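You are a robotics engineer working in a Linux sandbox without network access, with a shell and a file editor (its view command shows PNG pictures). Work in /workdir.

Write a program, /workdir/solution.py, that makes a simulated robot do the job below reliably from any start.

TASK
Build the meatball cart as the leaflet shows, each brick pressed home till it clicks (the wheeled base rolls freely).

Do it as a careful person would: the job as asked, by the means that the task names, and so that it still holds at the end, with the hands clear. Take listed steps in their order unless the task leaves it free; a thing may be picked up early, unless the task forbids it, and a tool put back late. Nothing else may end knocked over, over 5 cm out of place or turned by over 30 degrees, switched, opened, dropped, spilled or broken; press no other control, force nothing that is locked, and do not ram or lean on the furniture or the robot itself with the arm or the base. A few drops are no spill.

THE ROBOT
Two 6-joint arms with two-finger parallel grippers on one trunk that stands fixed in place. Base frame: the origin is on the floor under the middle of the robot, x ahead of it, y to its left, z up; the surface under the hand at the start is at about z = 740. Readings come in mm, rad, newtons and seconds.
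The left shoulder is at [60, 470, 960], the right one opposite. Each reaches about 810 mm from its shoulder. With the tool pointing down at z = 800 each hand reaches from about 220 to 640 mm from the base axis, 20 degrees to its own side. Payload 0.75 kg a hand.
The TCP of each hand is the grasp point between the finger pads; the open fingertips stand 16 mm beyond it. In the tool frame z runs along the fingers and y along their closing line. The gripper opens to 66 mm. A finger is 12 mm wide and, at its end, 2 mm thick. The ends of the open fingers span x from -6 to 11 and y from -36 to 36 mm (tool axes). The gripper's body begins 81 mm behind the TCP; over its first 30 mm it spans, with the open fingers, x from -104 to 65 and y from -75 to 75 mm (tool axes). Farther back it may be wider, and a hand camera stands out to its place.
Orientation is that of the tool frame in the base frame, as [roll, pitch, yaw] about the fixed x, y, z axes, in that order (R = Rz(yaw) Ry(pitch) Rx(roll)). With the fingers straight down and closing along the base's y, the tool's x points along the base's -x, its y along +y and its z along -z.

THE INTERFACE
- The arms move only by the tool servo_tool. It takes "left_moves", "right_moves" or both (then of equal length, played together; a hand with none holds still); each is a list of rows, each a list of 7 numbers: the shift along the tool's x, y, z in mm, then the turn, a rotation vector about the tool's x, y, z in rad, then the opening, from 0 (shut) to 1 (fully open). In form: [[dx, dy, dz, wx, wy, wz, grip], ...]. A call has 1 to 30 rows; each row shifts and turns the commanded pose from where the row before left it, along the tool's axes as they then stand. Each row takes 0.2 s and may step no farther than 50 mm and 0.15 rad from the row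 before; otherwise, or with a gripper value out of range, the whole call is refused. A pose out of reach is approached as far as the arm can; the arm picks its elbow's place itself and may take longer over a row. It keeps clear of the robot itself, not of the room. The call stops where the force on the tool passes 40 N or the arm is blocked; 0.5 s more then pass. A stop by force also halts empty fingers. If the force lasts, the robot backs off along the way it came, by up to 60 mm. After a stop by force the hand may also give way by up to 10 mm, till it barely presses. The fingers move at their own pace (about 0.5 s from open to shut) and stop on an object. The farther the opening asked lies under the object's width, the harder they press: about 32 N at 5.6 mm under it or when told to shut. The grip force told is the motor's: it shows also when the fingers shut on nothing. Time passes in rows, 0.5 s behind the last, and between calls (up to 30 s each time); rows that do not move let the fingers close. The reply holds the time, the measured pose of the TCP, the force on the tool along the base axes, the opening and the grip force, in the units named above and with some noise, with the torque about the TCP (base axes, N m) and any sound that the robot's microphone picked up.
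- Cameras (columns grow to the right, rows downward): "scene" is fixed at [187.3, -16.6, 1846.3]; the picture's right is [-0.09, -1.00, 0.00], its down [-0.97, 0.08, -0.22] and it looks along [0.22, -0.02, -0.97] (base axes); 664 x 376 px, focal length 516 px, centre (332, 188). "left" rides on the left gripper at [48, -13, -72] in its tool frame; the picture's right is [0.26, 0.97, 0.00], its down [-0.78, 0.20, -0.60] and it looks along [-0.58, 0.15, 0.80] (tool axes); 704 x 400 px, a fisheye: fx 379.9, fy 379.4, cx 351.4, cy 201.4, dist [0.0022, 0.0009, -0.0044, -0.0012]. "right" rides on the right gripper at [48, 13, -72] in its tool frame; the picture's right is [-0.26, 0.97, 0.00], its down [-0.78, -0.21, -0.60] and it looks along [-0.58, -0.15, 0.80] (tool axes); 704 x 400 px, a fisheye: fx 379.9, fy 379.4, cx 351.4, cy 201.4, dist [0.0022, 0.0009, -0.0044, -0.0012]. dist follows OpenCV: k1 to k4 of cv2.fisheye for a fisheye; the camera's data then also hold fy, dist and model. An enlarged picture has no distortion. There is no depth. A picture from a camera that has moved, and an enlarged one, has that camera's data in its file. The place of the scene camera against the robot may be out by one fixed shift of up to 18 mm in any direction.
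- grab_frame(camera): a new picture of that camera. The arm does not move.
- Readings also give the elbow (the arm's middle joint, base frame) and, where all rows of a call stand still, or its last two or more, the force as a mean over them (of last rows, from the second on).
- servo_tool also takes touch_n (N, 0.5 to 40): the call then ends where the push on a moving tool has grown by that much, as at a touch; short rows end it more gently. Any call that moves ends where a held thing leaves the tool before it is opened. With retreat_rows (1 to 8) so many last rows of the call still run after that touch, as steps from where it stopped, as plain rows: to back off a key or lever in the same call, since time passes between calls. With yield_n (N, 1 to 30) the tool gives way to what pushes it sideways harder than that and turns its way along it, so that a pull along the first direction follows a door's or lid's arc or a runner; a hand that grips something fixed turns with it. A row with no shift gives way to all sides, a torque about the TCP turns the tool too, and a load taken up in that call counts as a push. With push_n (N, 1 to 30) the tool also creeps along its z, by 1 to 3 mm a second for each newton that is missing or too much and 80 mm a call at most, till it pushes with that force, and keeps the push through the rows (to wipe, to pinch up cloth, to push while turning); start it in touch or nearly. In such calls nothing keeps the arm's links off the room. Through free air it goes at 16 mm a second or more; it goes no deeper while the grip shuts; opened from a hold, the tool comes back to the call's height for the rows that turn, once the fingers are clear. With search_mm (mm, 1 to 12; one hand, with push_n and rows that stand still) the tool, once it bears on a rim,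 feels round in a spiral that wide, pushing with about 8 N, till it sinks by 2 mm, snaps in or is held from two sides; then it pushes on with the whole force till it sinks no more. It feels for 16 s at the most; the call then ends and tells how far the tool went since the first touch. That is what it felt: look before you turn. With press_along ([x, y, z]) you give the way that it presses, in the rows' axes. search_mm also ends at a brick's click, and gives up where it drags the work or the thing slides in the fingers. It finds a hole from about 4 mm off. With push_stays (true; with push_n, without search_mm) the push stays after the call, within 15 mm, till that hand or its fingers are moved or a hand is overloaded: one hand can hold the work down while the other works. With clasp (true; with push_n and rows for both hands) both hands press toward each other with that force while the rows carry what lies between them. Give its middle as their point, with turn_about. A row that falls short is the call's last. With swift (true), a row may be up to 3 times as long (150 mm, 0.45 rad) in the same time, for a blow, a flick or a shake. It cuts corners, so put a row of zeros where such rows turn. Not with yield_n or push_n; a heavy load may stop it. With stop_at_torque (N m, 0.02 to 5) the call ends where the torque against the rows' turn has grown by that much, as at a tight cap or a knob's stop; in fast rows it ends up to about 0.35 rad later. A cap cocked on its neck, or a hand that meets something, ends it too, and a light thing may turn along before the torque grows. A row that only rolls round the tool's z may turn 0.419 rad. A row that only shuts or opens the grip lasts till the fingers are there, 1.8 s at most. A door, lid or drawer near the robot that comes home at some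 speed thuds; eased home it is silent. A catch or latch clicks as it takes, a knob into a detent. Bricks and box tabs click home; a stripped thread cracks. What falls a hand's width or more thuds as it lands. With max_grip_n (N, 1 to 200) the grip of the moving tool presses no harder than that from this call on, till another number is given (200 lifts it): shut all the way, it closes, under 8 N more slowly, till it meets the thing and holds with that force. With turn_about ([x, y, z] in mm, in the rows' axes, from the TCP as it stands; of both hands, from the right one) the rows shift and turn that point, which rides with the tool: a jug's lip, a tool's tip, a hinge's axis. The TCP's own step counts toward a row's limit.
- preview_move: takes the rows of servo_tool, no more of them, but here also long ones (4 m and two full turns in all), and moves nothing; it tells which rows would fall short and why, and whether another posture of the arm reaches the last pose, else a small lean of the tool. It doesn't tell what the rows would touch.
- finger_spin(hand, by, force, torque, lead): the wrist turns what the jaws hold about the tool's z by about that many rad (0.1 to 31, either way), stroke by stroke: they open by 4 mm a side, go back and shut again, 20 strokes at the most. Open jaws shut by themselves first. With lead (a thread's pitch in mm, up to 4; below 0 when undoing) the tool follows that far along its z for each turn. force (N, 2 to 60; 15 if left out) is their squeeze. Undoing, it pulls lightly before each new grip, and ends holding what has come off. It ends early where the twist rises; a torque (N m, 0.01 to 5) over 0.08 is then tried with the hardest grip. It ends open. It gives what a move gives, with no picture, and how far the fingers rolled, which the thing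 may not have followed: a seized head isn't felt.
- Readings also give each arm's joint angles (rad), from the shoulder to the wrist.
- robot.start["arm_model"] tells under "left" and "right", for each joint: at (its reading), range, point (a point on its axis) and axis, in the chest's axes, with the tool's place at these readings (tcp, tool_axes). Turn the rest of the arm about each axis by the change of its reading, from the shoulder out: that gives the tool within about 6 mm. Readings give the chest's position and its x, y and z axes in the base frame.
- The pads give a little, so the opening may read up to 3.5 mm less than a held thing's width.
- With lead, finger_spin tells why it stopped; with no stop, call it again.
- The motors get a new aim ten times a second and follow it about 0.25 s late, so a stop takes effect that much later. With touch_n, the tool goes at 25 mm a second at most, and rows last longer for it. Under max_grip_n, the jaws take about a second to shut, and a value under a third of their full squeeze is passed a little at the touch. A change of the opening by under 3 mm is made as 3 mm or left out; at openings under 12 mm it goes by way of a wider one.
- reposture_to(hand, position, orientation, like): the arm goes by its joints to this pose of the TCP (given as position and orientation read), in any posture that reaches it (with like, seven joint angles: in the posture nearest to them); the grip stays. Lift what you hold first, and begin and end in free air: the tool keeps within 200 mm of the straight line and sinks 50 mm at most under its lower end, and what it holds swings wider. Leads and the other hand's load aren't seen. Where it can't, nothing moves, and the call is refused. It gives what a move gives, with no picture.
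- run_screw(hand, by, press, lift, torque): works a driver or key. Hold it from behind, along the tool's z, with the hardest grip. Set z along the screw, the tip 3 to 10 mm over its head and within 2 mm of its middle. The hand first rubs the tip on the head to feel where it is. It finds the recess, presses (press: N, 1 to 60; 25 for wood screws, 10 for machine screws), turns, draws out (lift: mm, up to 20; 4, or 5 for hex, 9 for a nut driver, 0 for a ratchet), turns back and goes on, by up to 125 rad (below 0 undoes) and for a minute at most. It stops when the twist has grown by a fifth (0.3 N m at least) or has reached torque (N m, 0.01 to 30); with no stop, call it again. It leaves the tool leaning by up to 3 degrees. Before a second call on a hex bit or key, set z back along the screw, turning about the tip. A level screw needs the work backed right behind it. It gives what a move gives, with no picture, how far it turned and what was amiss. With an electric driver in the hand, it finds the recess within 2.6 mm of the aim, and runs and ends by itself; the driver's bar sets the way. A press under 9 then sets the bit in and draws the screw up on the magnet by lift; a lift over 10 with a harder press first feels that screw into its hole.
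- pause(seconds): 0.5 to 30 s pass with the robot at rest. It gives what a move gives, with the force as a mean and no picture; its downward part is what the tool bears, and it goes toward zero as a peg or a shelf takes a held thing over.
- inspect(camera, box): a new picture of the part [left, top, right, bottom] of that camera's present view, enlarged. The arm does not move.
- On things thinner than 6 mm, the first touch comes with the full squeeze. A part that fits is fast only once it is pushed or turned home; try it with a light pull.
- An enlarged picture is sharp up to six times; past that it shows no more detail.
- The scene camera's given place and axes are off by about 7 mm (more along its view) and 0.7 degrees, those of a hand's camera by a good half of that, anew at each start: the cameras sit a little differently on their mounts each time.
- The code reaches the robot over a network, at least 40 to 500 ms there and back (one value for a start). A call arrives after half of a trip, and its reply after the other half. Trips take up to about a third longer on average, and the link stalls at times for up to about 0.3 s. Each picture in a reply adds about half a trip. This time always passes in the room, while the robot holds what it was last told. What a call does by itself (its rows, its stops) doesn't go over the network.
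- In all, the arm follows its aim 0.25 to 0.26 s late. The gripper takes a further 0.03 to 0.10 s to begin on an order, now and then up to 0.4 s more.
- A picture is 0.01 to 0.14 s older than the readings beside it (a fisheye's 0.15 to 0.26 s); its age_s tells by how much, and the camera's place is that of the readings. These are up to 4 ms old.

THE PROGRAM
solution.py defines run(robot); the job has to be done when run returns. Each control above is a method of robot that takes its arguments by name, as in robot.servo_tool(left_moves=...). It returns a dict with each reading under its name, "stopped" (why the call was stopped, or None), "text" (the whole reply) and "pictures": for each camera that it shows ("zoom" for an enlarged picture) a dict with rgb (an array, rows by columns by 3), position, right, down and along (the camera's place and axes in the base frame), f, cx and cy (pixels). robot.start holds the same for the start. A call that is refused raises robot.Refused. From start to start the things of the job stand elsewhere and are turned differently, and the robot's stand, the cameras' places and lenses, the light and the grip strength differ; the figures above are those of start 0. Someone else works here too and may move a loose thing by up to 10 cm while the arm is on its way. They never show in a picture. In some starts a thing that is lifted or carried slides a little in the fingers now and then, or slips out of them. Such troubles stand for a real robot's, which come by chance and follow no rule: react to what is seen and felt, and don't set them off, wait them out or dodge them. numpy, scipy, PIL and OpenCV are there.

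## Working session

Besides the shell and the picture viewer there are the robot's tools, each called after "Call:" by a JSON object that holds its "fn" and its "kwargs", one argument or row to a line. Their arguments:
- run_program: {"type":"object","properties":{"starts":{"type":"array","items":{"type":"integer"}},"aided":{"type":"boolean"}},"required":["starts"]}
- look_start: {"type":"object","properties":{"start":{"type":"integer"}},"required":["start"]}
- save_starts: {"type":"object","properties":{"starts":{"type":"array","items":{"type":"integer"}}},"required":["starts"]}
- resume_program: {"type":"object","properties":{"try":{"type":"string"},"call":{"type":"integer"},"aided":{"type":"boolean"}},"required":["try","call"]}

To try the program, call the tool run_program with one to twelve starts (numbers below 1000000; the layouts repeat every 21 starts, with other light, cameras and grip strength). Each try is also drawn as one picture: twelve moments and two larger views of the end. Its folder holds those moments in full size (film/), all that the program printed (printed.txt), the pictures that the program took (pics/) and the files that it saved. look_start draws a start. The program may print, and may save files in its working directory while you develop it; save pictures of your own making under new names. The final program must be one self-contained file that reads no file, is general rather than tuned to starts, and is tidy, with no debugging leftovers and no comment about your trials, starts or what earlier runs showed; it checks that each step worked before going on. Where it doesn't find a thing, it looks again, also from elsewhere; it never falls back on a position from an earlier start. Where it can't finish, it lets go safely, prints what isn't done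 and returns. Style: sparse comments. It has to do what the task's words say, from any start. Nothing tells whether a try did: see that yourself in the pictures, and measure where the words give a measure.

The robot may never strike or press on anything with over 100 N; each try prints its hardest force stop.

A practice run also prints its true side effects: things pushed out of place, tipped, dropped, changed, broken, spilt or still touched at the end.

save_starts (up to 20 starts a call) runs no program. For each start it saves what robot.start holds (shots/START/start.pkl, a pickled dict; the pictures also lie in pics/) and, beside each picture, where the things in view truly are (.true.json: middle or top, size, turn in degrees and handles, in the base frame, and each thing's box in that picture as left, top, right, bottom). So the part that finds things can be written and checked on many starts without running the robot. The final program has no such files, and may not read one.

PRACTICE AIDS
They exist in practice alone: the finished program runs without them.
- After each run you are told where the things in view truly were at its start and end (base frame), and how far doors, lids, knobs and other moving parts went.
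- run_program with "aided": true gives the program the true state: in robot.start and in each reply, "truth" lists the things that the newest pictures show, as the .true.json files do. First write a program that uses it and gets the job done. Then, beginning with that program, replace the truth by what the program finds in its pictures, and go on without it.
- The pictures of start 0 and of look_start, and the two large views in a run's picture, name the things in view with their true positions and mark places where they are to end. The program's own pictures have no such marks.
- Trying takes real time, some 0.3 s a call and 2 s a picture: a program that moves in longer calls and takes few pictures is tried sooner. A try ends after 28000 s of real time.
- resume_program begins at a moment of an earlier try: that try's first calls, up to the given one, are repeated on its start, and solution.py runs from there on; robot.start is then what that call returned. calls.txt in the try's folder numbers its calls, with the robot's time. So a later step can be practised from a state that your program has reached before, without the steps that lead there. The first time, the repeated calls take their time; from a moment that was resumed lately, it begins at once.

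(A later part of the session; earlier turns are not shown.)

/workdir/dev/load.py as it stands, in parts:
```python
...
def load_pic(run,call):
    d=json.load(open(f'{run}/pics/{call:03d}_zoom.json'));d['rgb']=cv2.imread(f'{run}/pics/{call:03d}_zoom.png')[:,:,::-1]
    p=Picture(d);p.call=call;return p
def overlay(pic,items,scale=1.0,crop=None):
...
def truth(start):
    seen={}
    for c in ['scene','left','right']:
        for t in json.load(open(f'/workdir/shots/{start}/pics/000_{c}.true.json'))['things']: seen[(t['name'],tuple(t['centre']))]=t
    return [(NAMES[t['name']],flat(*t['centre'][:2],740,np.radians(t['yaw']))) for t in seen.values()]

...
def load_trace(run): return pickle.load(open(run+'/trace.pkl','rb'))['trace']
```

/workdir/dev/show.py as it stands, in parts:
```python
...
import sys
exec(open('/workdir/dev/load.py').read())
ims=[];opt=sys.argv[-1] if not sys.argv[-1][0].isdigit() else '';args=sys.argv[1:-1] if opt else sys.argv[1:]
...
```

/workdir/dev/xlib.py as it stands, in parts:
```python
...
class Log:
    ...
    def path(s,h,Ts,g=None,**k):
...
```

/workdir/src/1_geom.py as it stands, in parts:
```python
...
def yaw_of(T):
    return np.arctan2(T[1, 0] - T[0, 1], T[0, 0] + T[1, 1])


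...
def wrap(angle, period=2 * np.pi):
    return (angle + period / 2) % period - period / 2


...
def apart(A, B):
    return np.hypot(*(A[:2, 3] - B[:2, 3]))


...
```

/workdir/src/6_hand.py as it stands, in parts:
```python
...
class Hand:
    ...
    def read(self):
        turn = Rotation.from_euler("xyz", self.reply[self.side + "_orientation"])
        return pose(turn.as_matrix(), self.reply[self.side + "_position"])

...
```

```bash
cd /workdir; python3 - <<'E'
p='dev/load.py';s=open(p).read()
s=s.replace("""    d=json.load(open(f'{run}/pics/{call:03d}_zoom.json'));d['rgb']=cv2.imread(f'{run}/pics/{call:03d}_zoom.png')[:,:,::-1]
""","""    calls=[int(l.split()[0]) for l in open(run+'/calls.txt') if 'inspect' in l]
    f=sorted(glob.glob(run+'/pics/*_zoom.png'),key=lambda f:int(os.path.basename(f).split('_')[0]))[calls.index(call)]
    d=json.load(open(f[:-3]+'json'));d['rgb']=cv2.imread(f)[:,:,::-1]
""")
open(p,'w').write(s)
E
python3 dev/show.py 012_start0 43,51,54,56,58,61,66,69 012_start6 40,46,52,72 ozg && echo ok
```

```text
ok
```

View /tmp/s.png

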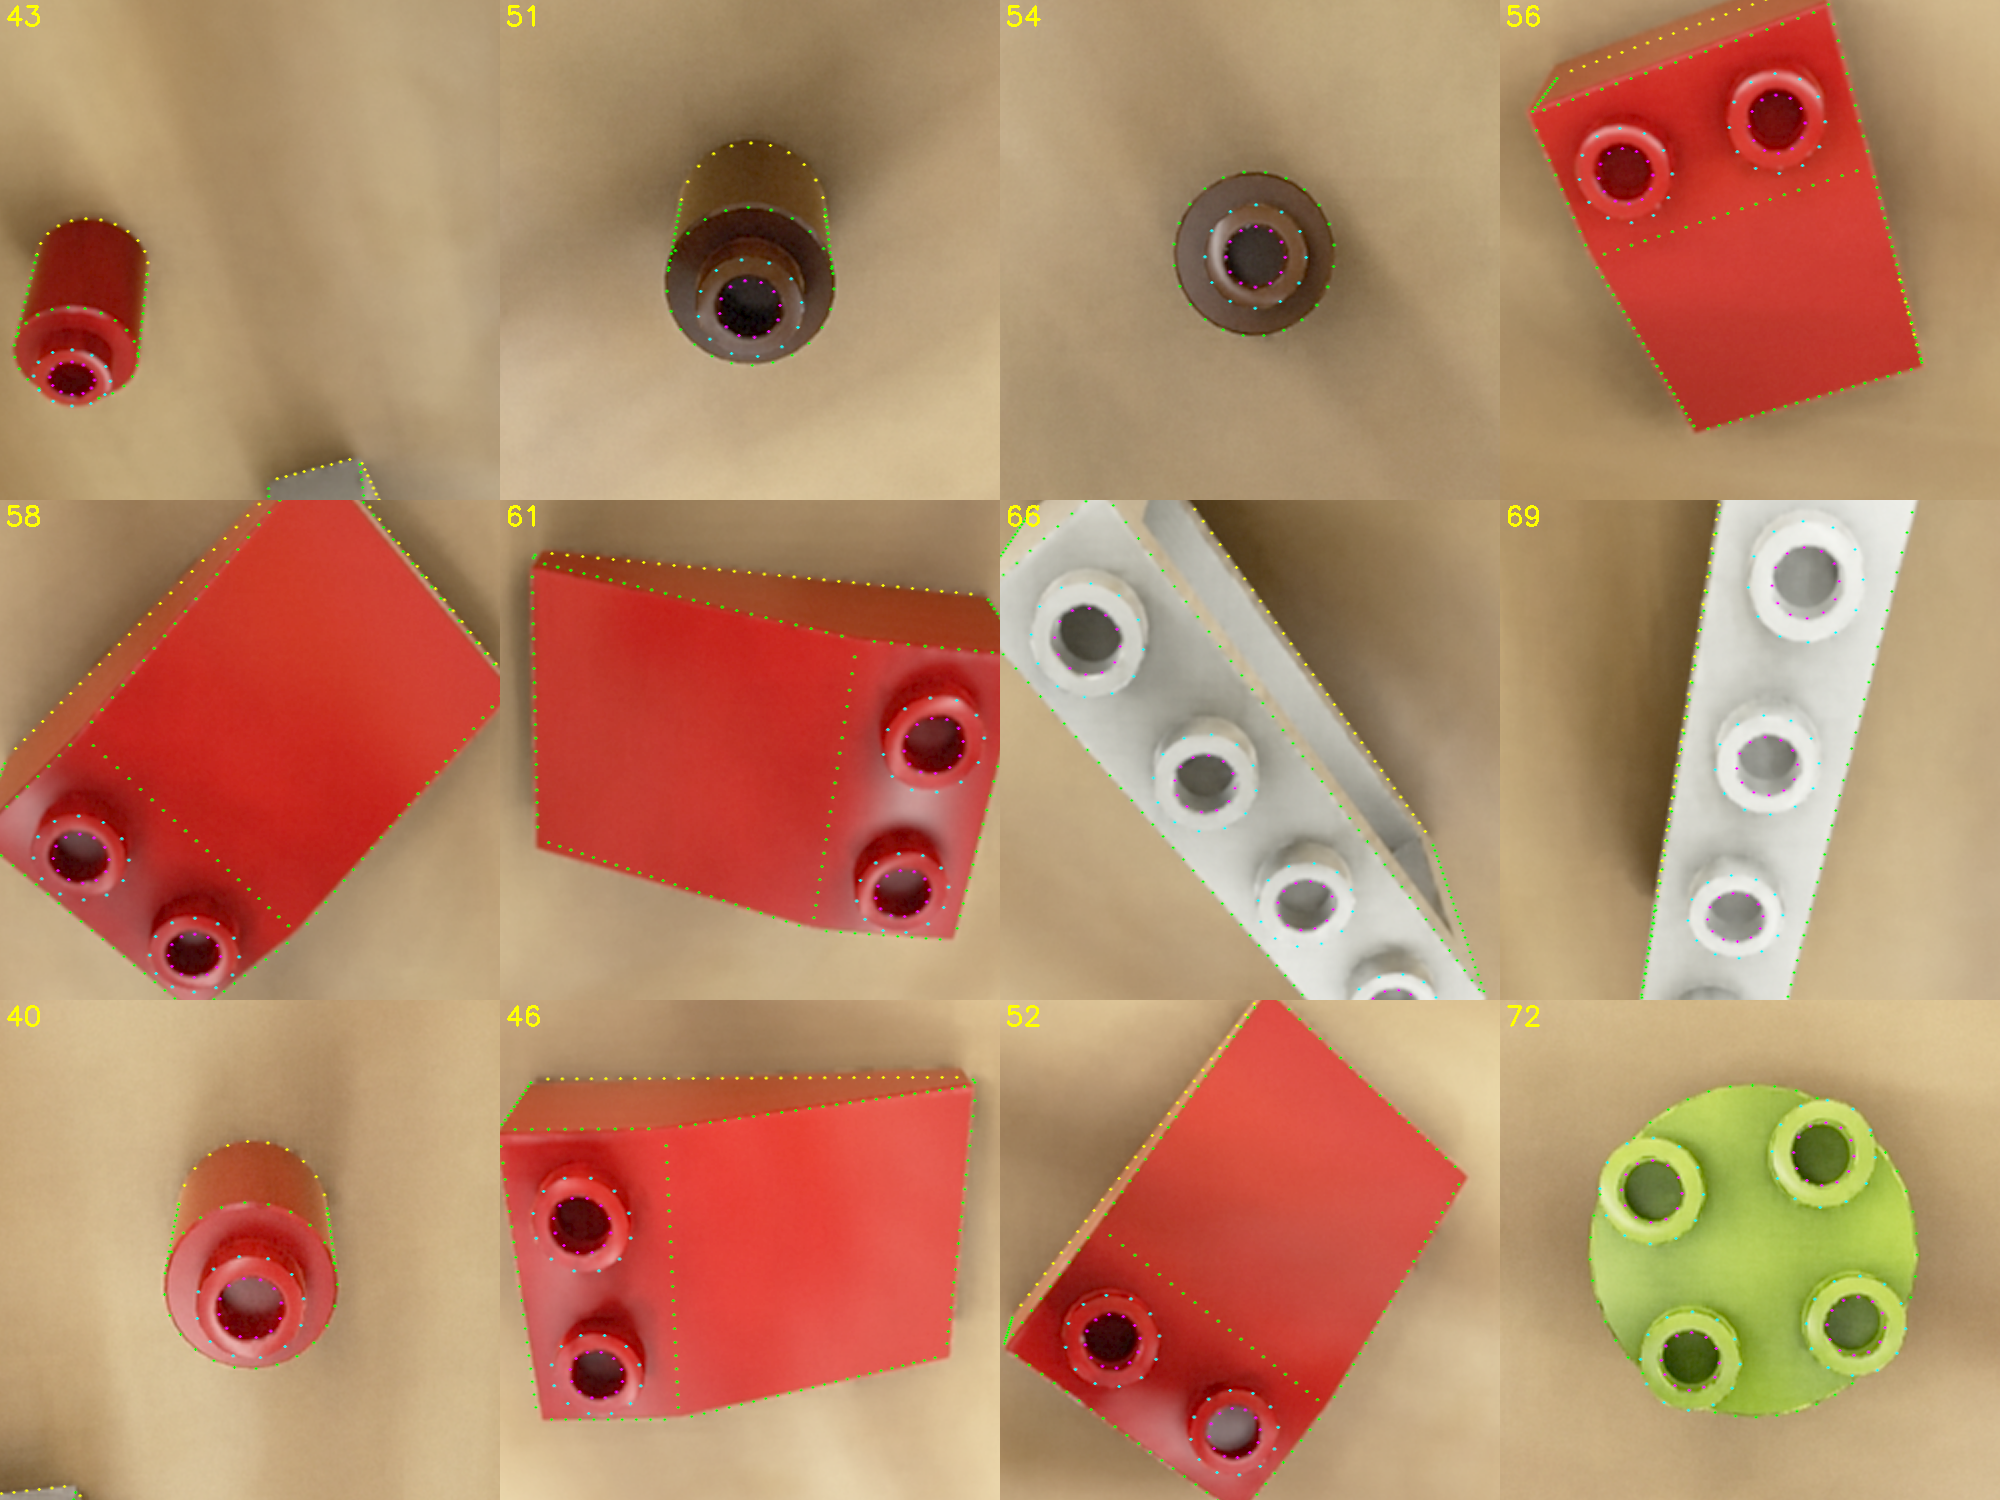

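```bash
cd /workdir; cat > dev/t20.py <<'E'
import sys,collections
exec(open('/workdir/dev/load.py').read())
A=collections.defaultdict(list);L=[]
for run in sys.argv[1:]:
    TR=load_trace(run);n0=[t[1] for t in TR if t[0]=='shots'][0]
    ab=[t for t in TR if t[0]=='absorb'];sv=[t for t in ab if t[1]==n0]
    first=[i for i in range(1,len(sv)) if sv[i][2]<sv[i-1][2]][0]
    for t in sv[first:]+ab[len(sv):]: A[t[4],t[9]>220].append(np.r_[t[7][:3],np.degrees(t[7][3:]),t[8],t[5],t[9]])
    L+=[t for t in TR if t[0]=='lead']
    for t in TR:
        if t[0]=='parts':
            s=int(run.split('start')[1]);E=[]
            for k,W in truth(s):
                p=min((P for n,P in t[2] if n==k.name),key=lambda P:apart(P,W));E.append([*(p-W)[:2,3],np.degrees(wrap(yaw_of(p)-yaw_of(W),k.period))*(k.nx>1)])
            print('vs truth mean',np.mean(E,0),'sd',np.std(E,0))
for k in sorted(A):
    a=np.array(A[k]);print(k[0].ljust(22),'far ' if k[1] else 'near',len(a),'dz %.1f+-%.1f'%(np.median(a[:,2]),a[:,2].std()),'tilt %.1f'%np.sqrt((a[:,3:5]**2).mean()),'surprise %.1f sup %.2f'%(np.median(a[:,6]),a[:,7].mean()))
np.set_printoptions(precision=1)
q=np.array([t[3] for t in L]);run=np.array([t[4] for t in L]);lag=np.array([t[6] for t in L])*1e3;e=np.array([t[7] for t in L])
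for j in range(6):
    print(j,[(round(lag[m,j].mean(),1),round(lag[m,j].std(),1),m.sum()) for m in (run[:,j]<-.02,run[:,j]>.02)])
print('arrival rms',np.sqrt((e**2).mean(0))*[1,1,1,57,57,57])
E
python3 dev/t20.py runs/012_start0 runs/012_start6
```

```text
vs truth mean [0.32 3.65 0.46] sd [2.43 1.23 0.3 ]
vs truth mean [ 5.24 -3.46 -0.56] sd [2.81 0.97 0.32]
black 2x2 plate        near 12 dz 0.2+-0.4 tilt 0.3 surprise 0.2 sup 0.78
black 2x2 plate        far  13 dz 0.5+-1.0 tilt 0.1 surprise 0.5 sup 0.76
blue 2x4 brick         near 2 dz 0.6+-0.2 tilt 0.3 surprise 1.0 sup 0.96
blue 2x4 brick         far  21 dz 0.8+-1.1 tilt 0.2 surprise 0.2 sup 0.91
brown 1x1 round brick  near 5 dz 1.3+-0.9 tilt 0.3 surprise 1.4 sup 0.76
brown 1x1 round brick  far  13 dz 1.2+-0.8 tilt 0.1 surprise 0.1 sup 0.82
green round brick      near 9 dz -0.1+-0.6 tilt 0.2 surprise 0.5 sup 0.76
green round brick      far  9 dz -0.1+-0.5 tilt 0.1 surprise 0.0 sup 0.90
grey round brick       near 1 dz -0.1+-0.0 tilt 0.3 surprise 1.0 sup 0.74
grey round brick       far  12 dz -0.2+-0.7 tilt 0.1 surprise 0.1 sup 0.78
orange 2x2 brick       near 3 dz 0.5+-0.1 tilt 0.2 surprise 0.7 sup 0.93
orange 2x2 brick       far  12 dz 0.2+-0.4 tilt 0.1 surprise 0.2 sup 0.86
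red 1x1 round brick    near 5 dz 2.1+-1.2 tilt 0.3 surprise 1.2 sup 0.77
red 1x1 round brick    far  14 dz 0.8+-0.5 tilt 0.1 surprise 0.1 sup 0.78
red 2x8 plate          near 2 dz 0.5+-0.3 tilt 0.2 surprise 0.9 sup 0.86
red 2x8 plate          far  10 dz 0.3+-0.7 tilt 0.2 surprise 0.4 sup 0.89
red sloped brick       near 9 dz 1.0+-0.5 tilt 0.9 surprise 2.7 sup 0.66
red sloped brick       far  29 dz -0.4+-2.0 tilt 0.2 surprise 0.8 sup 0.70
wheeled base           near 1 dz -0.2+-0.0 tilt 0.0 surprise 0.4 sup 0.95
wheeled base           far  9 dz -0.7+-0.7 tilt 0.1 surprise 0.2 sup 0.84
white 1x4 brick        near 1 dz 2.1+-0.0 tilt 0.3 surprise 1.0 sup 0.88
white 1x4 brick        far  8 dz -1.5+-1.0 tilt 0.1 surprise 0.2 sup 0.88
white 2x2 brick        near 1 dz -0.5+-0.0 tilt 0.0 surprise 0.3 sup 0.96
white 2x2 brick        far  12 dz -0.8+-1.2 tilt 0.2 surprise 0.1 sup 0.86
white round brick      far  10 dz -0.1+-1.0 tilt 0.1 surprise 0.1 sup 0.90
window frame           near 11 dz 0.1+-0.3 tilt 0.2 surprise 0.3 sup 0.84
window frame           far  26 dz -0.6+-0.8 tilt 0.2 surprise 0.2 sup 0.82
yellow 3x4 plate       far  15 dz -0.1+-0.6 tilt 0.1 surprise 0.1 sup 0.93
yellow round brick     far  8 dz 0.1+-0.6 tilt 0.1 surprise 0.1 sup 0.88
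0 [(-2.8, 1.8, 22), (2.3, 1.7, 24)]
1 [(-28.1, 4.0, 9), (-3.8, 2.2, 25)]
2 [(-19.5, 3.4, 13), (-3.8, 3.8, 32)]
3 [(-2.3, 1.8, 4), (1.8, 0.0, 1)]
4 [(-0.8, 3.6, 36), (9.5, 7.8, 15)]
5 [(-2.5, 3.5, 8), (1.2, 4.0, 19)]
arrival rms [1.1 0.9 2.  0.3 0.3 0.3]
```

```bash
cd /workdir; wc -l src/*.py dev/load.py dev/show.py; cat src/1_geom.py src/2_shapes.py
```

```text
   96 src/1_geom.py
  209 src/2_shapes.py
  147 src/3_vision.py
  156 src/4_find.py
  122 src/5_arm.py
  157 src/6_hand.py
  282 src/7_scene.py
   52 src/9_job.py
   58 dev/load.py
   18 dev/show.py
 1297 total
"""Builds the meatball cart of the leaflet from the loose bricks on the table."""
import copy
import functools
import itertools

import cv2
import numpy as np
from scipy.linalg import block_diag
from scipy.optimize import linear_sum_assignment
from scipy.spatial import ConvexHull
from scipy.spatial.transform import Rotation

EX, EY, EZ = np.eye(3)


# ---------------------------------------------------------------- poses

def rot(vector):
    return cv2.Rodrigues(np.asarray(vector, float))[0]


def rotvec(R):
    return Rotation.from_matrix(R).as_rotvec()


def pose(R=np.eye(3), p=(0, 0, 0)):
    T = np.eye(4)
    T[:3, :3], T[:3, 3] = R, p
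    return T


def shift(x=0.0, y=0.0, z=0.0):
    return pose(p=(x, y, z))


def flat(x, y, z, yaw):
    return pose(rot(EZ * yaw), (x, y, z))


def inv(T):
    return pose(T[:3, :3].T, -T[:3, :3].T @ T[:3, 3])


def apply(T, points):
    return np.asarray(points, float) @ T[:3, :3].T + T[:3, 3]


def twist(T):
    return np.r_[T[:3, 3], rotvec(T[:3, :3])]


def from_twist(v):
    return pose(rot(v[3:]), v[:3])


def yaw_of(T):
    return np.arctan2(T[1, 0] - T[0, 1], T[0, 0] + T[1, 1])


def tilt_of(T):
    return np.arccos(np.clip(T[2, 2], -1, 1))


def unit(v):
    return v / (np.linalg.norm(v, axis=-1, keepdims=True) + 1e-12)


def wrap(angle, period=2 * np.pi):
    return (angle + period / 2) % period - period / 2


def box_corners(x0, x1, y0, y1, z0, z1):
    return np.array(list(itertools.product((x0, x1), (y0, y1), (z0, z1))), float)


def circle(n):
    a = (np.arange(n) + 0.5) * 2 * np.pi / n
    return np.c_[np.cos(a), np.sin(a), np.zeros(n)]


def gap_between(A, B):
    """The shift and the turn from pose A to pose B, in the base's axes."""
    return np.r_[B[:3, 3] - A[:3, 3], rotvec(B[:3, :3] @ A[:3, :3].T)]


def between(A, B, t):
    gap = gap_between(A, B) * t
    return pose(rot(gap[3:]) @ A[:3, :3], A[:3, 3] + gap[:3])


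def apart(A, B):
    return np.hypot(*(A[:2, 3] - B[:2, 3]))


def both_axes(R):
    return np.kron(np.eye(2), R)


# ---------------------------------------------------------------- the parts

PITCH, BRICK, PLATE, PLAY = 16.0, 19.2, 6.4, 0.2
STUD_R, HOLE_R, STUD_H = 4.7, 2.75, 4.3
DECK, WHEEL_R, AXLE = 31.6, 14.5, 49.0
EDGE, HOLE, RIM, FOOT = range(4)


class Shape:
    """Convex solids and upright cylinders, with samples along their edges."""

    def __init__(self):
        self.hulls, self.planes = [], []
        self.cylinders = np.zeros((0, 5))
        self.points, self.tangents = np.zeros((0, 3)), np.zeros((0, 3))
        self.kinds = np.zeros(0, int)

    def add_edge(self, points, tangents, kind=EDGE):
        self.points = np.vstack([self.points, points])
        self.tangents = np.vstack([self.tangents, np.broadcast_to(tangents, np.shape(points))])
        self.kinds = np.r_[self.kinds, np.broadcast_to(kind, len(points))]

    def add_line(self, a, b, kind=EDGE):
        a, b = np.array(a, float), np.array(b, float)
        n = max(2, int(np.linalg.norm(b - a) / 1.6))
        self.add_edge(a + np.outer((np.arange(n) + 1) / (n + 1), b - a), unit(b - a), kind)

    def add_ring(self, centre, radius, kind, n=12):
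        self.add_edge(centre + radius * circle(n), np.cross(EZ, circle(n)), kind)

    def add_hull(self, corners):
        self.hulls.append(np.array(corners, float))
        self.planes.append(np.unique(ConvexHull(corners).equations.round(5), axis=0))

    def add_prism(self, outline, half_width):
        """A convex outline of (x, z) points, drawn out along y."""
        self.add_hull([(x, y, z) for x, z in outline for y in (-half_width, half_width)])
        floor = min(z for _, z in outline)
        for (x0, z0), (x1, z1) in zip(outline, outline[1:] + outline[:1]):
            self.add_line((x0, -half_width, z0), (x0, half_width, z0), FOOT if z0 == floor else EDGE)
            for y in (-half_width, half_width):
                self.add_line((x0, y, z0), (x1, y, z1), FOOT if z0 == z1 == floor else EDGE)

    def add_stud(self, x, y, z):
        self.cylinders = np.vstack([self.cylinders, (x, y, STUD_R, z, z + STUD_H)])
        self.add_ring((x, y, z + STUD_H), HOLE_R, HOLE)
        self.add_ring((x, y, z + STUD_H), STUD_R, RIM)

    def add_shape(self, other, T):
        for corners in other.hulls:
            self.add_hull(apply(T, corners))
        c = other.cylinders.copy()
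        c[:, :2] = c[:, :2] @ T[:2, :2].T + T[:2, 3]
        c[:, 3:] += T[2, 3]
        self.cylinders = np.vstack([self.cylinders, c])
        self.add_edge(apply(T, other.points), other.tangents @ T[:3, :3].T, other.kinds)

    def hides(self, eye, points, grow=-0.12):
        """Which points lie behind the solids, as seen from the eye."""
        ray = points - eye
        hidden = np.zeros(len(points), bool)
        with np.errstate(divide="ignore", invalid="ignore"):
            for planes in self.planes:
                slope = ray @ planes[:, :3].T
                t = (grow - planes[:, :3] @ eye - planes[:, 3]) / np.where(slope == 0, 1e-12, slope)
                enter = np.where(slope < 0, t, 0).max(1)
                hidden |= enter < np.where(slope >= 0, t, 1).min(1).clip(max=1)
            if len(self.cylinders):
                c, ray = self.cylinders, ray[~hidden]
                off = eye[:2] - c[:, :2]
                a = (ray[:, :2] ** 2).sum(1)[:, None]
                b = ray[:, :2] @ off.T
                root = np.sqrt(b * b - a * ((off ** 2).sum(1) - (c[:, 2] + grow) ** 2))
                t0, t1 = (c[:, 3] - grow - eye[2]) / ray[:, 2:], (c[:, 4] + grow - eye[2]) / ray[:, 2:]
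                enter = np.maximum((-b - root) / a, np.minimum(t0, t1)).clip(min=0)
                leave = np.minimum((-b + root) / a, np.maximum(t0, t1)).clip(max=1)
                hidden[~hidden] = (enter < leave).any(1)
        return hidden

    def edges(self, eye):
        """The edge samples that face the eye, with the flanks of round bodies."""
        points, tangents, kinds = [self.points], [self.tangents], [self.kinds]
        for x, y, r, z0, z1 in self.cylinders[self.cylinders[:, 2] > STUD_R + 1]:
            d = eye[:2] - (x, y)
            if np.linalg.norm(d) > r + 1:
                z = np.linspace(z0 + 1, z1 - 1, 11)
                for side in (-1, 1):
                    a = np.arctan2(d[1], d[0]) + side * np.arccos(r / np.linalg.norm(d))
                    points.append(np.outer(z, EZ) + (x + r * np.cos(a), y + r * np.sin(a), 0))
                    tangents.append(np.tile(EZ, (len(z), 1)))
                    kinds.append(np.full(len(z), EDGE))
        points, tangents, kinds = np.vstack(points), np.vstack(tangents), np.concatenate(kinds)
        seen = ~self.hides(eye, points)
        return points[seen], tangents[seen], kinds[seen]

    def solids(self):
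        ring = circle(20)
        return self.hulls + [np.vstack([ring * r + (x, y, z) for z in (z0, z1)]) for x, y, r, z0, z1 in self.cylinders]


def placed_blocks(blocks, T):
    """Blocks are rounded posts: x, y, yaw, two half sizes, corner radius, top."""
    blocks = np.array(blocks, float)
    blocks[:, :2] = blocks[:, :2] @ T[:2, :2].T + T[:2, 3]
    blocks[:, 2] += yaw_of(T)
    blocks[:, 6] += T[2, 3]
    return blocks


def block_gaps(points, blocks):
    """The distance of every point from every block."""
    x, y, yaw, a, b, r, top = blocks.T
    dx, dy = points[:, :1] - x, points[:, 1:2] - y
    u = np.abs(dx * np.cos(yaw) + dy * np.sin(yaw)) - a + r
    v = np.abs(dy * np.cos(yaw) - dx * np.sin(yaw)) - b + r
    side = np.hypot(u.clip(min=0), v.clip(min=0)) + np.maximum(u, v).clip(max=0) - r
    above = points[:, 2:] - top
    return np.hypot(side.clip(min=0), above.clip(min=0)) + np.maximum(side, above).clip(max=0)


class Kind:
    """A sort of part; its frame lies in the middle of its underside, x along nx."""

    def __init__(self, name, colour, form, nx, ny, height):
        self.name, self.colour, self.form = name, colour, form
        self.nx, self.ny, self.height = nx, ny, height
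        self.half = a, b = np.array([nx, ny]) * PITCH / 2 - PLAY
        self.period = 2 * np.pi if form == "slope" else np.pi / 2 if nx == ny else np.pi
        self.turns = np.array([-2, 0, 2]) / np.hypot(a, b)
        self.shape = shape = Shape()
        self.blocks = [(0, 0, 0, a, b, 0, height)]
        if form == "round":
            shape.cylinders = np.array([(0, 0, a, 0, height)])
            shape.add_ring((0, 0, height), a, EDGE, 24 * nx)
            shape.add_ring((0, 0, 0), a, FOOT, 24 * nx)
            self.blocks = [(0, 0, 0, a, a, a, height)]
            self.turns = np.arange(-4, 5) * np.pi / 18 if nx > 1 else np.zeros(1)
        elif form == "slope":
            shape.add_prism([(-a, 0), (a, 0), (a, 3.4), (-8, height), (-a, height)], b)
        else:
            low = height - PLATE if form == "base" else 0
            shape.add_prism([(-a, low), (a, low), (a, height), (-a, height)], b)
        if form == "base":
            tyre = WHEEL_R * circle(16)[:, [0, 2, 1]]
            for x, side in itertools.product((-AXLE, AXLE), (-1, 1)):
                shape.add_hull(np.vstack([tyre + (x, side * y, WHEEL_R) for y in (33, 45)]))
                self.blocks.append((x, side * 39, 0, WHEEL_R, 6, 0, 2 * WHEEL_R))
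        self.bulk = shape.solids()
        self.studs = [((i - (nx - 1) / 2) * PITCH, (j - (ny - 1) / 2) * PITCH)
                      for i in range(1 if form == "slope" else nx) for j in range(ny)]
        for x, y in self.studs:
            shape.add_stud(x, y, height)
            self.blocks.append((x, y, 0, STUD_R, STUD_R, STUD_R, height + STUD_H))

    def joined(self, kind, T):
        """This assembly with one more part."""
        whole = copy.deepcopy(self)
        whole.name, whole.colour = "cart", "any"
        whole.period = 2 * np.pi
        whole.height = max(self.height, T[2, 3] + kind.height)
        blocks, shape = placed_blocks(kind.blocks, T), whole.shape
        bare = (block_gaps(shape.points, blocks[:1])[:, 0] > 1) | (shape.points[:, 2] < T[2, 3] + 1) | (shape.kinds % FOOT == 0)
        shape.points, shape.tangents, shape.kinds = shape.points[bare], shape.tangents[bare], shape.kinds[bare]
        shape.add_shape(kind.shape, T)
        whole.bulk = [*self.bulk, *(apply(T, corners) for corners in kind.bulk)]
        whole.blocks = np.vstack([self.blocks, blocks])
        return whole


BASE = Kind("wheeled base", "dark", "base", 8, 4, DECK)
BLUE = Kind("blue 2x4 brick", "blue", "box", 4, 2, BRICK)
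BAR = Kind("white 1x4 brick", "white", "box", 4, 1, BRICK)
GREEN = Kind("green round brick", "green", "round", 2, 2, BRICK)
COUNTER = Kind("yellow 3x4 plate", "yellow", "box", 4, 3, PLATE)
GREY = Kind("grey round brick", "grey", "round", 2, 2, BRICK)
LID = Kind("black 2x2 plate", "dark", "box", 2, 2, PLATE)
BOWLS = Kind("white round brick", "white", "round", 2, 2, BRICK)
ORANGE = Kind("orange 2x2 brick", "orange", "box", 2, 2, BRICK)
CHILLI = Kind("red 1x1 round brick", "red", "round", 1, 1, BRICK)
SOY = Kind("brown 1x1 round brick", "brown", "round", 1, 1, BRICK)
WINDOW = Kind("window frame", "white", "box", 4, 1, 2 * BRICK)
ROOF = Kind("red 2x8 plate", "red", "box", 8, 2, PLATE)
RIDGE = Kind("white 2x2 brick", "white", "box", 2, 2, BRICK)
SLOPE = Kind("red sloped brick", "red", "slope", 3, 2, BRICK)
LAMP = Kind("yellow round brick", "yellow", "round", 2, 2, BRICK)


def seat(along, across, plates, quarter_turns=0):
    """A part's pose on the base: its middle in studs from the corner stud, its level in plates."""
    return flat((along - 3.5) * PITCH, (across - 1.5) * PITCH, DECK + plates * PLATE, quarter_turns * np.pi / 2)


# The leaflet: step, part, place.
LEAFLET = [
    (2, BLUE, seat(0.5, 1.5, 0, 1)), (2, BLUE, seat(6.5, 1.5, 0, 1)),
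    (3, BAR, seat(3.5, 0, 0)), (3, GREEN, seat(3.5, 2.5, 0)),
    (4, COUNTER, seat(1, 1.5, 3, 1)), (4, COUNTER, seat(6, 1.5, 3, 1)),
    (5, GREY, seat(3.5, 2.5, 3)), (5, LID, seat(3.5, 2.5, 6)),
    (6, BOWLS, seat(5.5, 0.5, 4)), (6, ORANGE, seat(1.5, 1.5, 4)),
    (7, CHILLI, seat(2, 0, 4)), (7, SOY, seat(5, 3, 4)),
    (8, WINDOW, seat(0, 1.5, 4, 1)), (8, WINDOW, seat(7, 1.5, 4, 1)),
    (9, ROOF, seat(3.5, 1.5, 10)),
    (10, RIDGE, seat(3.5, 1.5, 11)), (10, SLOPE, seat(1, 1.5, 11, 2)), (10, SLOPE, seat(6, 1.5, 11)),
    (11, LAMP, seat(3.5, 1.5, 14)),
]
STOCK = [BASE] + [kind for _, kind, _ in LEAFLET]
KINDS = list(dict.fromkeys(STOCK))
```

```bash
cd /workdir; cat src/3_vision.py src/4_find.py
```

```text
# ---------------------------------------------------------------- fitting shapes to pictures

WEIGHT = np.array([1.0, 1.0, 0.35, 0.35])
CONTRAST = 0.022


class Picture:
    """An enlarged, undistorted picture; T is the camera's pose as the robot reads it."""

    def __init__(self, data):
        self.rgb = np.ascontiguousarray(data["rgb"], np.uint8)
        self.f, self.centre = data["f"], np.array([data["cx"], data["cy"]]) - 0.5
        self.size = np.array(self.rgb.shape[1::-1])
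        u, _, v = np.linalg.svd(np.column_stack([data["right"], data["down"], data["along"]]))
        self.T = pose(u @ v, data["position"])
        self.gradients = {}

    def project(self, points):
        return points[..., :2] / np.maximum(points[..., 2:], 1.0) * self.f + self.centre

    def rays(self, pixels):
        xy = (np.asarray(pixels, float) - self.centre) / self.f
        return np.concatenate([xy, np.ones_like(xy[..., :1])], -1)

    def inside(self, pixels, margin=0):
        return ((pixels > margin) & (pixels < self.size - 1 - margin)).all(-1)

    def slopes(self, blur):
        """Gradients of the colours along columns and rows, as a share of the brightness nearby."""
        if blur not in self.gradients:
            image = cv2.GaussianBlur(self.rgb.astype(np.float32), (0, 0), blur)
            level = cv2.blur(cv2.dilate(image, np.ones((9, 9))), (3, 3)) + 15
            self.gradients[blur] = [cv2.Sobel(image, -1, *d, scale=blur / 8) / level for d in ((1, 0), (0, 1))]
        return self.gradients[blur]

    def response(self, pixels, normals, holes, blur):
        """Edge strength across the normals; a stud's hole counts only if it is dark inside."""
        where = np.ascontiguousarray(pixels, np.float32)
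        gx, gy = (cv2.remap(g, where, None, cv2.INTER_LINEAR) for g in self.slopes(blur))
        n = normals.astype(np.float32)
        across = gx * n[..., :1] + gy * n[..., 1:]
        along = gy * n[..., :1] - gx * n[..., 1:]
        size = np.sqrt(np.einsum("...i,...i", across, across) / 3)
        stray = np.sqrt(np.einsum("...i,...i", along, along) / 3)
        return np.maximum(size - 0.7 * stray, 0) * np.where(holes & (across @ np.ones(3, np.float32) < 0), 0, 1)


def edge_normals(points, tangents):
    d = tangents[..., :2] * points[..., 2:] - points[..., :2] * tangents[..., 2:]
    return unit(np.stack([-d[..., 1], d[..., 0]], -1))


def visible_edges(pic, shape, T, blockers=()):
    """Edge samples of a shape at pose T (camera frame) that nothing covers."""
    points, tangents, kinds = shape.edges(inv(T)[:3, 3])
    cam = apply(T, points)
    keep = (cam[:, 2] > 20) & pic.inside(pic.project(cam), 3)
    keep &= np.linalg.norm(np.cross(unit(cam), tangents @ T[:3, :3].T), axis=1) > 0.15
    for other, at in blockers:
        back = inv(at)
        keep[keep] = ~other.hides(back[:3, 3], apply(back, cam[keep]), 0.6)
    return points[keep], tangents[keep], kinds[keep]


def score_poses(pic, edges, poses, blur):
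    """How well the edge samples meet the picture's edges, for each of many poses."""
    pick = np.flatnonzero(edges[2] <= HOLE)
    pick = pick[np.unique(np.linspace(0, len(pick) - 1, 130).astype(int))]
    points, tangents, kinds = (a[pick] for a in edges)
    scores = []
    for chunk in np.array_split(np.asarray(poses, np.float32), len(poses) // 1500 + 1):
        turn = chunk[:, :3, :3].transpose(0, 2, 1)
        cam = points.astype(np.float32) @ turn + chunk[:, None, :3, 3]
        r = pic.response(pic.project(cam), edge_normals(cam, tangents.astype(np.float32) @ turn), kinds == HOLE, blur)
        scores.append((r / (r + 2 * CONTRAST)).mean(1))
    return np.concatenate(scores)


class Fit:
    """A pose in the camera's frame, the share and number of edge samples that it meets, and its covariance."""

    def __init__(self, T, support=0.0, count=0, samples=0, cover=np.eye(6) * 1e4):
        self.T, self.support, self.count, self.samples, self.cover = T, support, count, samples, cover


def refine(pic, shape, T, blockers, prior, doubt):
    """Moves the shape onto the edges nearby. doubt is the covariance of the prior pose, in the shape's axes."""
    stiff = np.linalg.inv(doubt)
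    for reach in (2.0, 1.3, 0.8, 0.5):
        if reach in (2.0, 0.8):
            points, tangents, kinds = visible_edges(pic, shape, T, blockers)
        if len(points) < 12:
            return Fit(T)
        cam = apply(T, points)
        scale = pic.f / np.median(cam[:, 2])
        width = max(2.5, reach * scale)
        steps = np.linspace(-width, width, 2 * int(min(width * 1.5, 14)) + 1)
        pixels, normals = pic.project(cam), edge_normals(cam, tangents @ T[:3, :3].T)
        r = pic.response(pixels[:, None] + normals[:, None] * steps[:, None], normals[:, None],
                         (kinds == HOLE)[:, None], 1.6 if width > 8 else 1.0)
        low, mid, high = r[:, :-2], r[:, 1:-1], r[:, 2:]
        strength = np.where((mid > low) & (mid >= high), mid ** 2 / (mid ** 2 + CONTRAST ** 2), 0)
        peak = ((high - low) / (4 * mid - 2 * low - 2 * high + 1e-9)).clip(-1, 1)
        offsets = steps[1:-1] + (steps[1] - steps[0]) * peak
        rank = strength * np.sqrt(mid)
        rows = np.arange(len(points))
        for soft in (0.7, 0.5, 0.35, 0.25):
            tolerance = max(0.8, soft * width)
            cam = apply(T, points)
            miss = offsets - ((pic.project(cam) - pixels) * normals).sum(1)[:, None]
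            best = (rank / (1 + (miss / tolerance) ** 2)).argmax(1)
            miss, sure = miss[rows, best], strength[rows, best]
            weight = WEIGHT[kinds] * sure / (1 + (miss / tolerance) ** 2) ** 2 / 4
            lever = np.c_[normals, -(normals * cam[:, :2]).sum(1) / cam[:, 2]] * (pic.f / cam[:, 2:]) @ T[:3, :3]
            A = np.c_[lever, np.cross(points, lever)]
            H = A.T @ (A * weight[:, None]) + stiff
            T = T @ from_twist(np.linalg.solve(H, A.T @ (weight * miss) - stiff @ twist(inv(prior) @ T)))
    main = kinds <= HOLE
    met = (sure * (np.abs(miss) < max(1.0, 0.25 * scale)))[main].sum()
    refine.detail = points, kinds, miss, sure, lever  # dbg
    return Fit(T, met / max(main.sum(), 1), met, len(points), np.linalg.inv(H))


def pose_grid(shifts, turns):
    poses = np.array([pose(rot(turn)) for turn in turns])[:, None].repeat(len(shifts), 1)
    poses[..., :3, 3] = shifts
    return poses.reshape(-1, 4, 4)


def search(pic, shape, T, poses, blockers, doubt, tries=2):
    """Refines the best few of many poses near T."""
    edges = visible_edges(pic, shape, T, blockers)
    if (edges[2] <= HOLE).sum() < 20:
        return Fit(T)
    scores = score_poses(pic, edges, poses, 3.0 if pic.f / np.linalg.norm(T[:3, 3]) > 2.6 else 1.6)
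    fits = []
    for _ in range(tries):
        start = poses[scores.argmax()]
        fits.append(refine(pic, shape, start, blockers, start, doubt))
        scores[np.linalg.norm((poses - start)[:, :3, [0, 3]] * (15, 1), axis=(1, 2)) < 3] = 0
    return max(fits, key=lambda fit: fit.support)


def spread(*sigmas):
    return np.diag(np.square(sigmas, dtype=float))


# ---------------------------------------------------------------- finding parts on the table

TABLE = 740.0
SHRINK = 2

# Ranges of log(R/G), log(B/G) and log G, taken against the table's wood.
COLOURS = {
    "wood": ((-0.13, 0.24), (-0.24, 0.17), (-1.1, 0.4)),
    "yellow": ((-0.08, 0.42), (-9, -0.26), (-1.4, 0.6)),
    "green": ((-9, -0.17), (-9, 0.1), (-1.4, 0.7)),
    "orange": ((0.26, 1.15), (-9, 0.05), (-1.5, 0.4)),
    "red": ((0.3, 9), (-0.3, 0.8), (-3.5, 0.2)),
    "brown": ((0.05, 0.9), (-0.5, 0.5), (-3.5, -0.7)),
    "blue": ((-9, -0.05), (0.68, 9), (-3.5, 0.5)),
    "white": ((-0.42, 0.02), (0.17, 0.75), (-0.55, 9)),
    "grey": ((-0.42, 0.02), (0.17, 0.75), (-1.4, 0.3)),
    "dark": ((-0.42, 0.1), (0.1, 0.8), (-9, -0.4)),
}


def swell(mask, by):
    disc = cv2.getStructuringElement(cv2.MORPH_ELLIPSE, (2 * abs(by) + 1,) * 2)
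    return (cv2.dilate if by > 0 else cv2.erode)(mask.astype(np.uint8), disc) > 0


def blobs(mask):
    count, labels = cv2.connectedComponents(mask.astype(np.uint8))
    return (labels == n for n in range(1, count))


def share(mask, within):
    return mask[within].mean() if within.any() else 0.0


def silhouette(pic, solids, T):
    """The shrunken picture's pixels that convex solids cover."""
    mask = np.zeros(pic.size[::-1] // SHRINK, np.uint8)
    for corners in solids:
        cam = apply(T, corners)
        if cam[:, 2].min() > -20 and cam[:, 2].max() > 20:
            pixels = ((pic.project(cam) + 0.5) / SHRINK - 0.5).clip(-1500, 1500)
            cv2.fillConvexPoly(mask, cv2.convexHull((pixels * 16).astype(np.int32)), 1, shift=4)
    return mask > 0


class View:
    """A picture sorted into colours, with its camera's true pose; slack is the doubt about that, in rad."""

    def __init__(self, pic, camera, slack, blockers):
        self.pic, self.camera, self.slack, self.blockers = pic, camera, slack, blockers
        self.covered = np.zeros(pic.size[::-1] // SHRINK, bool)
        for shape, T in blockers:
            self.covered |= swell(silhouette(pic, shape.solids(), T), 3)
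        self.taken = np.zeros_like(self.covered)
        rgb = cv2.resize(pic.rgb, pic.size // SHRINK, interpolation=cv2.INTER_AREA).astype(np.float32) + 8
        r, g, b = rgb.transpose(2, 0, 1)
        rough = (g > 0.72 * r) & (g < 0.95 * r) & (b > 0.35 * r) & (b < 0.68 * r) & (r > 110)
        logs = np.log(rgb / (np.median(rgb[rough], 0) if rough.mean() > 0.03 else (200, 160, 104)))
        self.tones = np.stack([logs[..., 0] - logs[..., 1], logs[..., 2] - logs[..., 1], logs[..., 1]], -1)
        self.colour = {name: ~self.covered & (cv2.inRange(self.tones, *np.array(box, float).T.copy()) > 0)
                       for name, box in COLOURS.items()}
        self.colour["any"] = ~self.covered & ~self.colour["wood"]
        busy = cv2.blur(np.abs(logs[..., 1] - cv2.GaussianBlur(logs[..., 1], (0, 0), 1.5)), (5, 5))
        self.wood = self.colour["wood"] & (busy < 0.045)

    def mask_out(self, mask):
        self.covered |= mask
        for pixels in (self.wood, *self.colour.values()):
            pixels &= ~mask

    def on_plane(self, cells, z):
        """Where the rays through pixels of the shrunken picture meet a level plane."""
        rays = self.pic.rays((np.asarray(cells) + 0.5) * SHRINK - 0.5) @ self.camera[:3, :3].T
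        return self.camera[:3, 3] + rays * ((z - self.camera[2, 3]) / np.minimum(rays[..., 2], -0.05))[..., None]

    def ground(self):
        return self.on_plane(np.indices(self.covered.shape)[::-1].transpose(1, 2, 0), TABLE)

    def cover(self, kind, W):
        return silhouette(self.pic, kind.bulk, inv(self.camera) @ W)

    def guesses(self, kind, blob, taken):
        """Poses on the table whose outline suits a blob of colour, the best first."""
        cells = np.argwhere(blob)[:, ::-1]
        middle = self.on_plane(cells.mean(0), TABLE + kind.height / 2)
        evidence = np.where(self.covered | taken, 0, np.where(self.wood, -0.7, self.colour[kind.colour]))
        evidence, found = evidence.astype(np.float32), []
        steps = 1 if kind.form == "round" else int(kind.period * np.hypot(*kind.half) / 5)
        for yaw in np.arange(steps) * kind.period / steps:
            inner = self.cover(kind, flat(*middle[:2], TABLE, yaw))
            if not 0.3 * inner.sum() < len(cells) < 12 * inner.sum():
                return []
            x, y, w, h = cv2.boundingRect(swell(inner, 4).astype(np.uint8))
            inner = inner[y:y + h, x:x + w]
            stamp = np.where(inner, 1.0, np.where(swell(inner, 1), 0, np.where(swell(inner, 4), -0.25, 0)))
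            (x0, y0), (x1, y1) = cells.min(0) - (w // 2, h // 2), cells.max(0) + (w // 2, h // 2)
            field = cv2.copyMakeBorder(evidence, h, h + 1, w, w + 1, cv2.BORDER_CONSTANT)
            field = field[y0 + h:y1 + h + 2, x0 + w:x1 + w + 2]
            score = cv2.matchTemplate(field, (stamp / inner.sum()).astype(np.float32), cv2.TM_CCORR)
            _, best, _, at = cv2.minMaxLoc(score)
            place = self.on_plane(cells.mean(0) + at + (x0 - x, y0 - y), TABLE + kind.height / 2)
            found.append((best, flat(*place[:2], TABLE, yaw)))
        found.sort(key=lambda f: -f[0])
        return [W for score, W in found[:4] if score > max(0.45, found[0][0] - 0.12)]

    def fit(self, kind, W, span, turns, taken, tries=1):
        """Searches round a pose on the table for a part's edges, and judges the fit by its colours too."""
        T = inv(self.camera) @ W
        towards = inv(T)[:3, 3] - EZ * kind.height
        grid = np.arange(-span, span + 0.1, 1.5)
        depths = (-self.slack, 0, self.slack) if self.slack > 0.015 else (0,)
        poses = T @ pose_grid([(x, y, 0) + towards * z for x in grid for y in grid for z in depths], np.outer(turns, EZ))
        lift = np.linalg.norm(towards) * self.slack + 0.5
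        fit = search(self.pic, kind.shape, T, poses, self.blockers, spread(9, 9, lift, self.slack, self.slack, 0.15), tries)
        fit.kind, fit.pose, fit.mask = kind, self.camera @ fit.T, silhouette(self.pic, kind.bulk, fit.T)
        clear = ~self.covered & ~taken
        inside, ring = swell(fit.mask, -1) & clear, swell(fit.mask, 5) & ~swell(fit.mask, 2) & clear
        fit.share = fit.samples / max(len(kind.shape.edges(inv(fit.T)[:3, 3])[0]), 1)
        fit.quality = (fit.support * min(1, 0.3 + fit.share) * min(1, 0.4 + share(self.colour[kind.colour], inside))
                       * min(1, 1.3 - share(self.colour[kind.colour], ring))
                       * np.exp(-((fit.pose[2, 3] - TABLE) / (3 * lift + 8)) ** 2))
        if kind.colour in ("white", "grey") and inside.any():
            light = np.tanh(5 * np.percentile(self.tones[inside, 2], 70))
            fit.quality *= 0.85 + 0.15 * (light if kind.colour == "white" else -light)
        return fit

    def detect(self, kinds):
        """The parts that stand upright on the table, apart from those already taken."""
        found = []
        for colour in dict.fromkeys(kind.colour for kind in kinds):
            for blob in blobs(swell(swell(swell(self.colour[colour] & ~self.taken, 1), -3), 2)):
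                near = swell(blob, 6) & ~swell(blob, 2) & ~self.covered
                taken = self.taken
                while (blob & ~taken).sum() > 40 and share(self.colour["wood"], near) > 0.25:
                    fits = [self.fit(kind, W, 3.0, kind.turns, taken) for kind in kinds if kind.colour == colour
                            for W in self.guesses(kind, blob & ~taken, taken)]
                    fits = [fit for fit in fits if fit.quality > 0.42 and (fit.mask & blob & ~taken).sum() > 30]
                    if not fits:
                        break
                    found += fits
                    taken = taken | swell(max(fits, key=merit).mask, 2)
        kept = []
        for fit in sorted(found, key=merit, reverse=True):
            fit.votes = {}
            first = next((other for other in kept if share(other.mask, fit.mask) > 0.4), fit)
            if first is fit:
                kept.append(fit)
            if share(fit.mask, first.mask) > 0.6:
                first.votes.setdefault(fit.kind, fit.quality ** 2)
        return kept


def merit(fit):
    return fit.quality * fit.count ** 0.25
```

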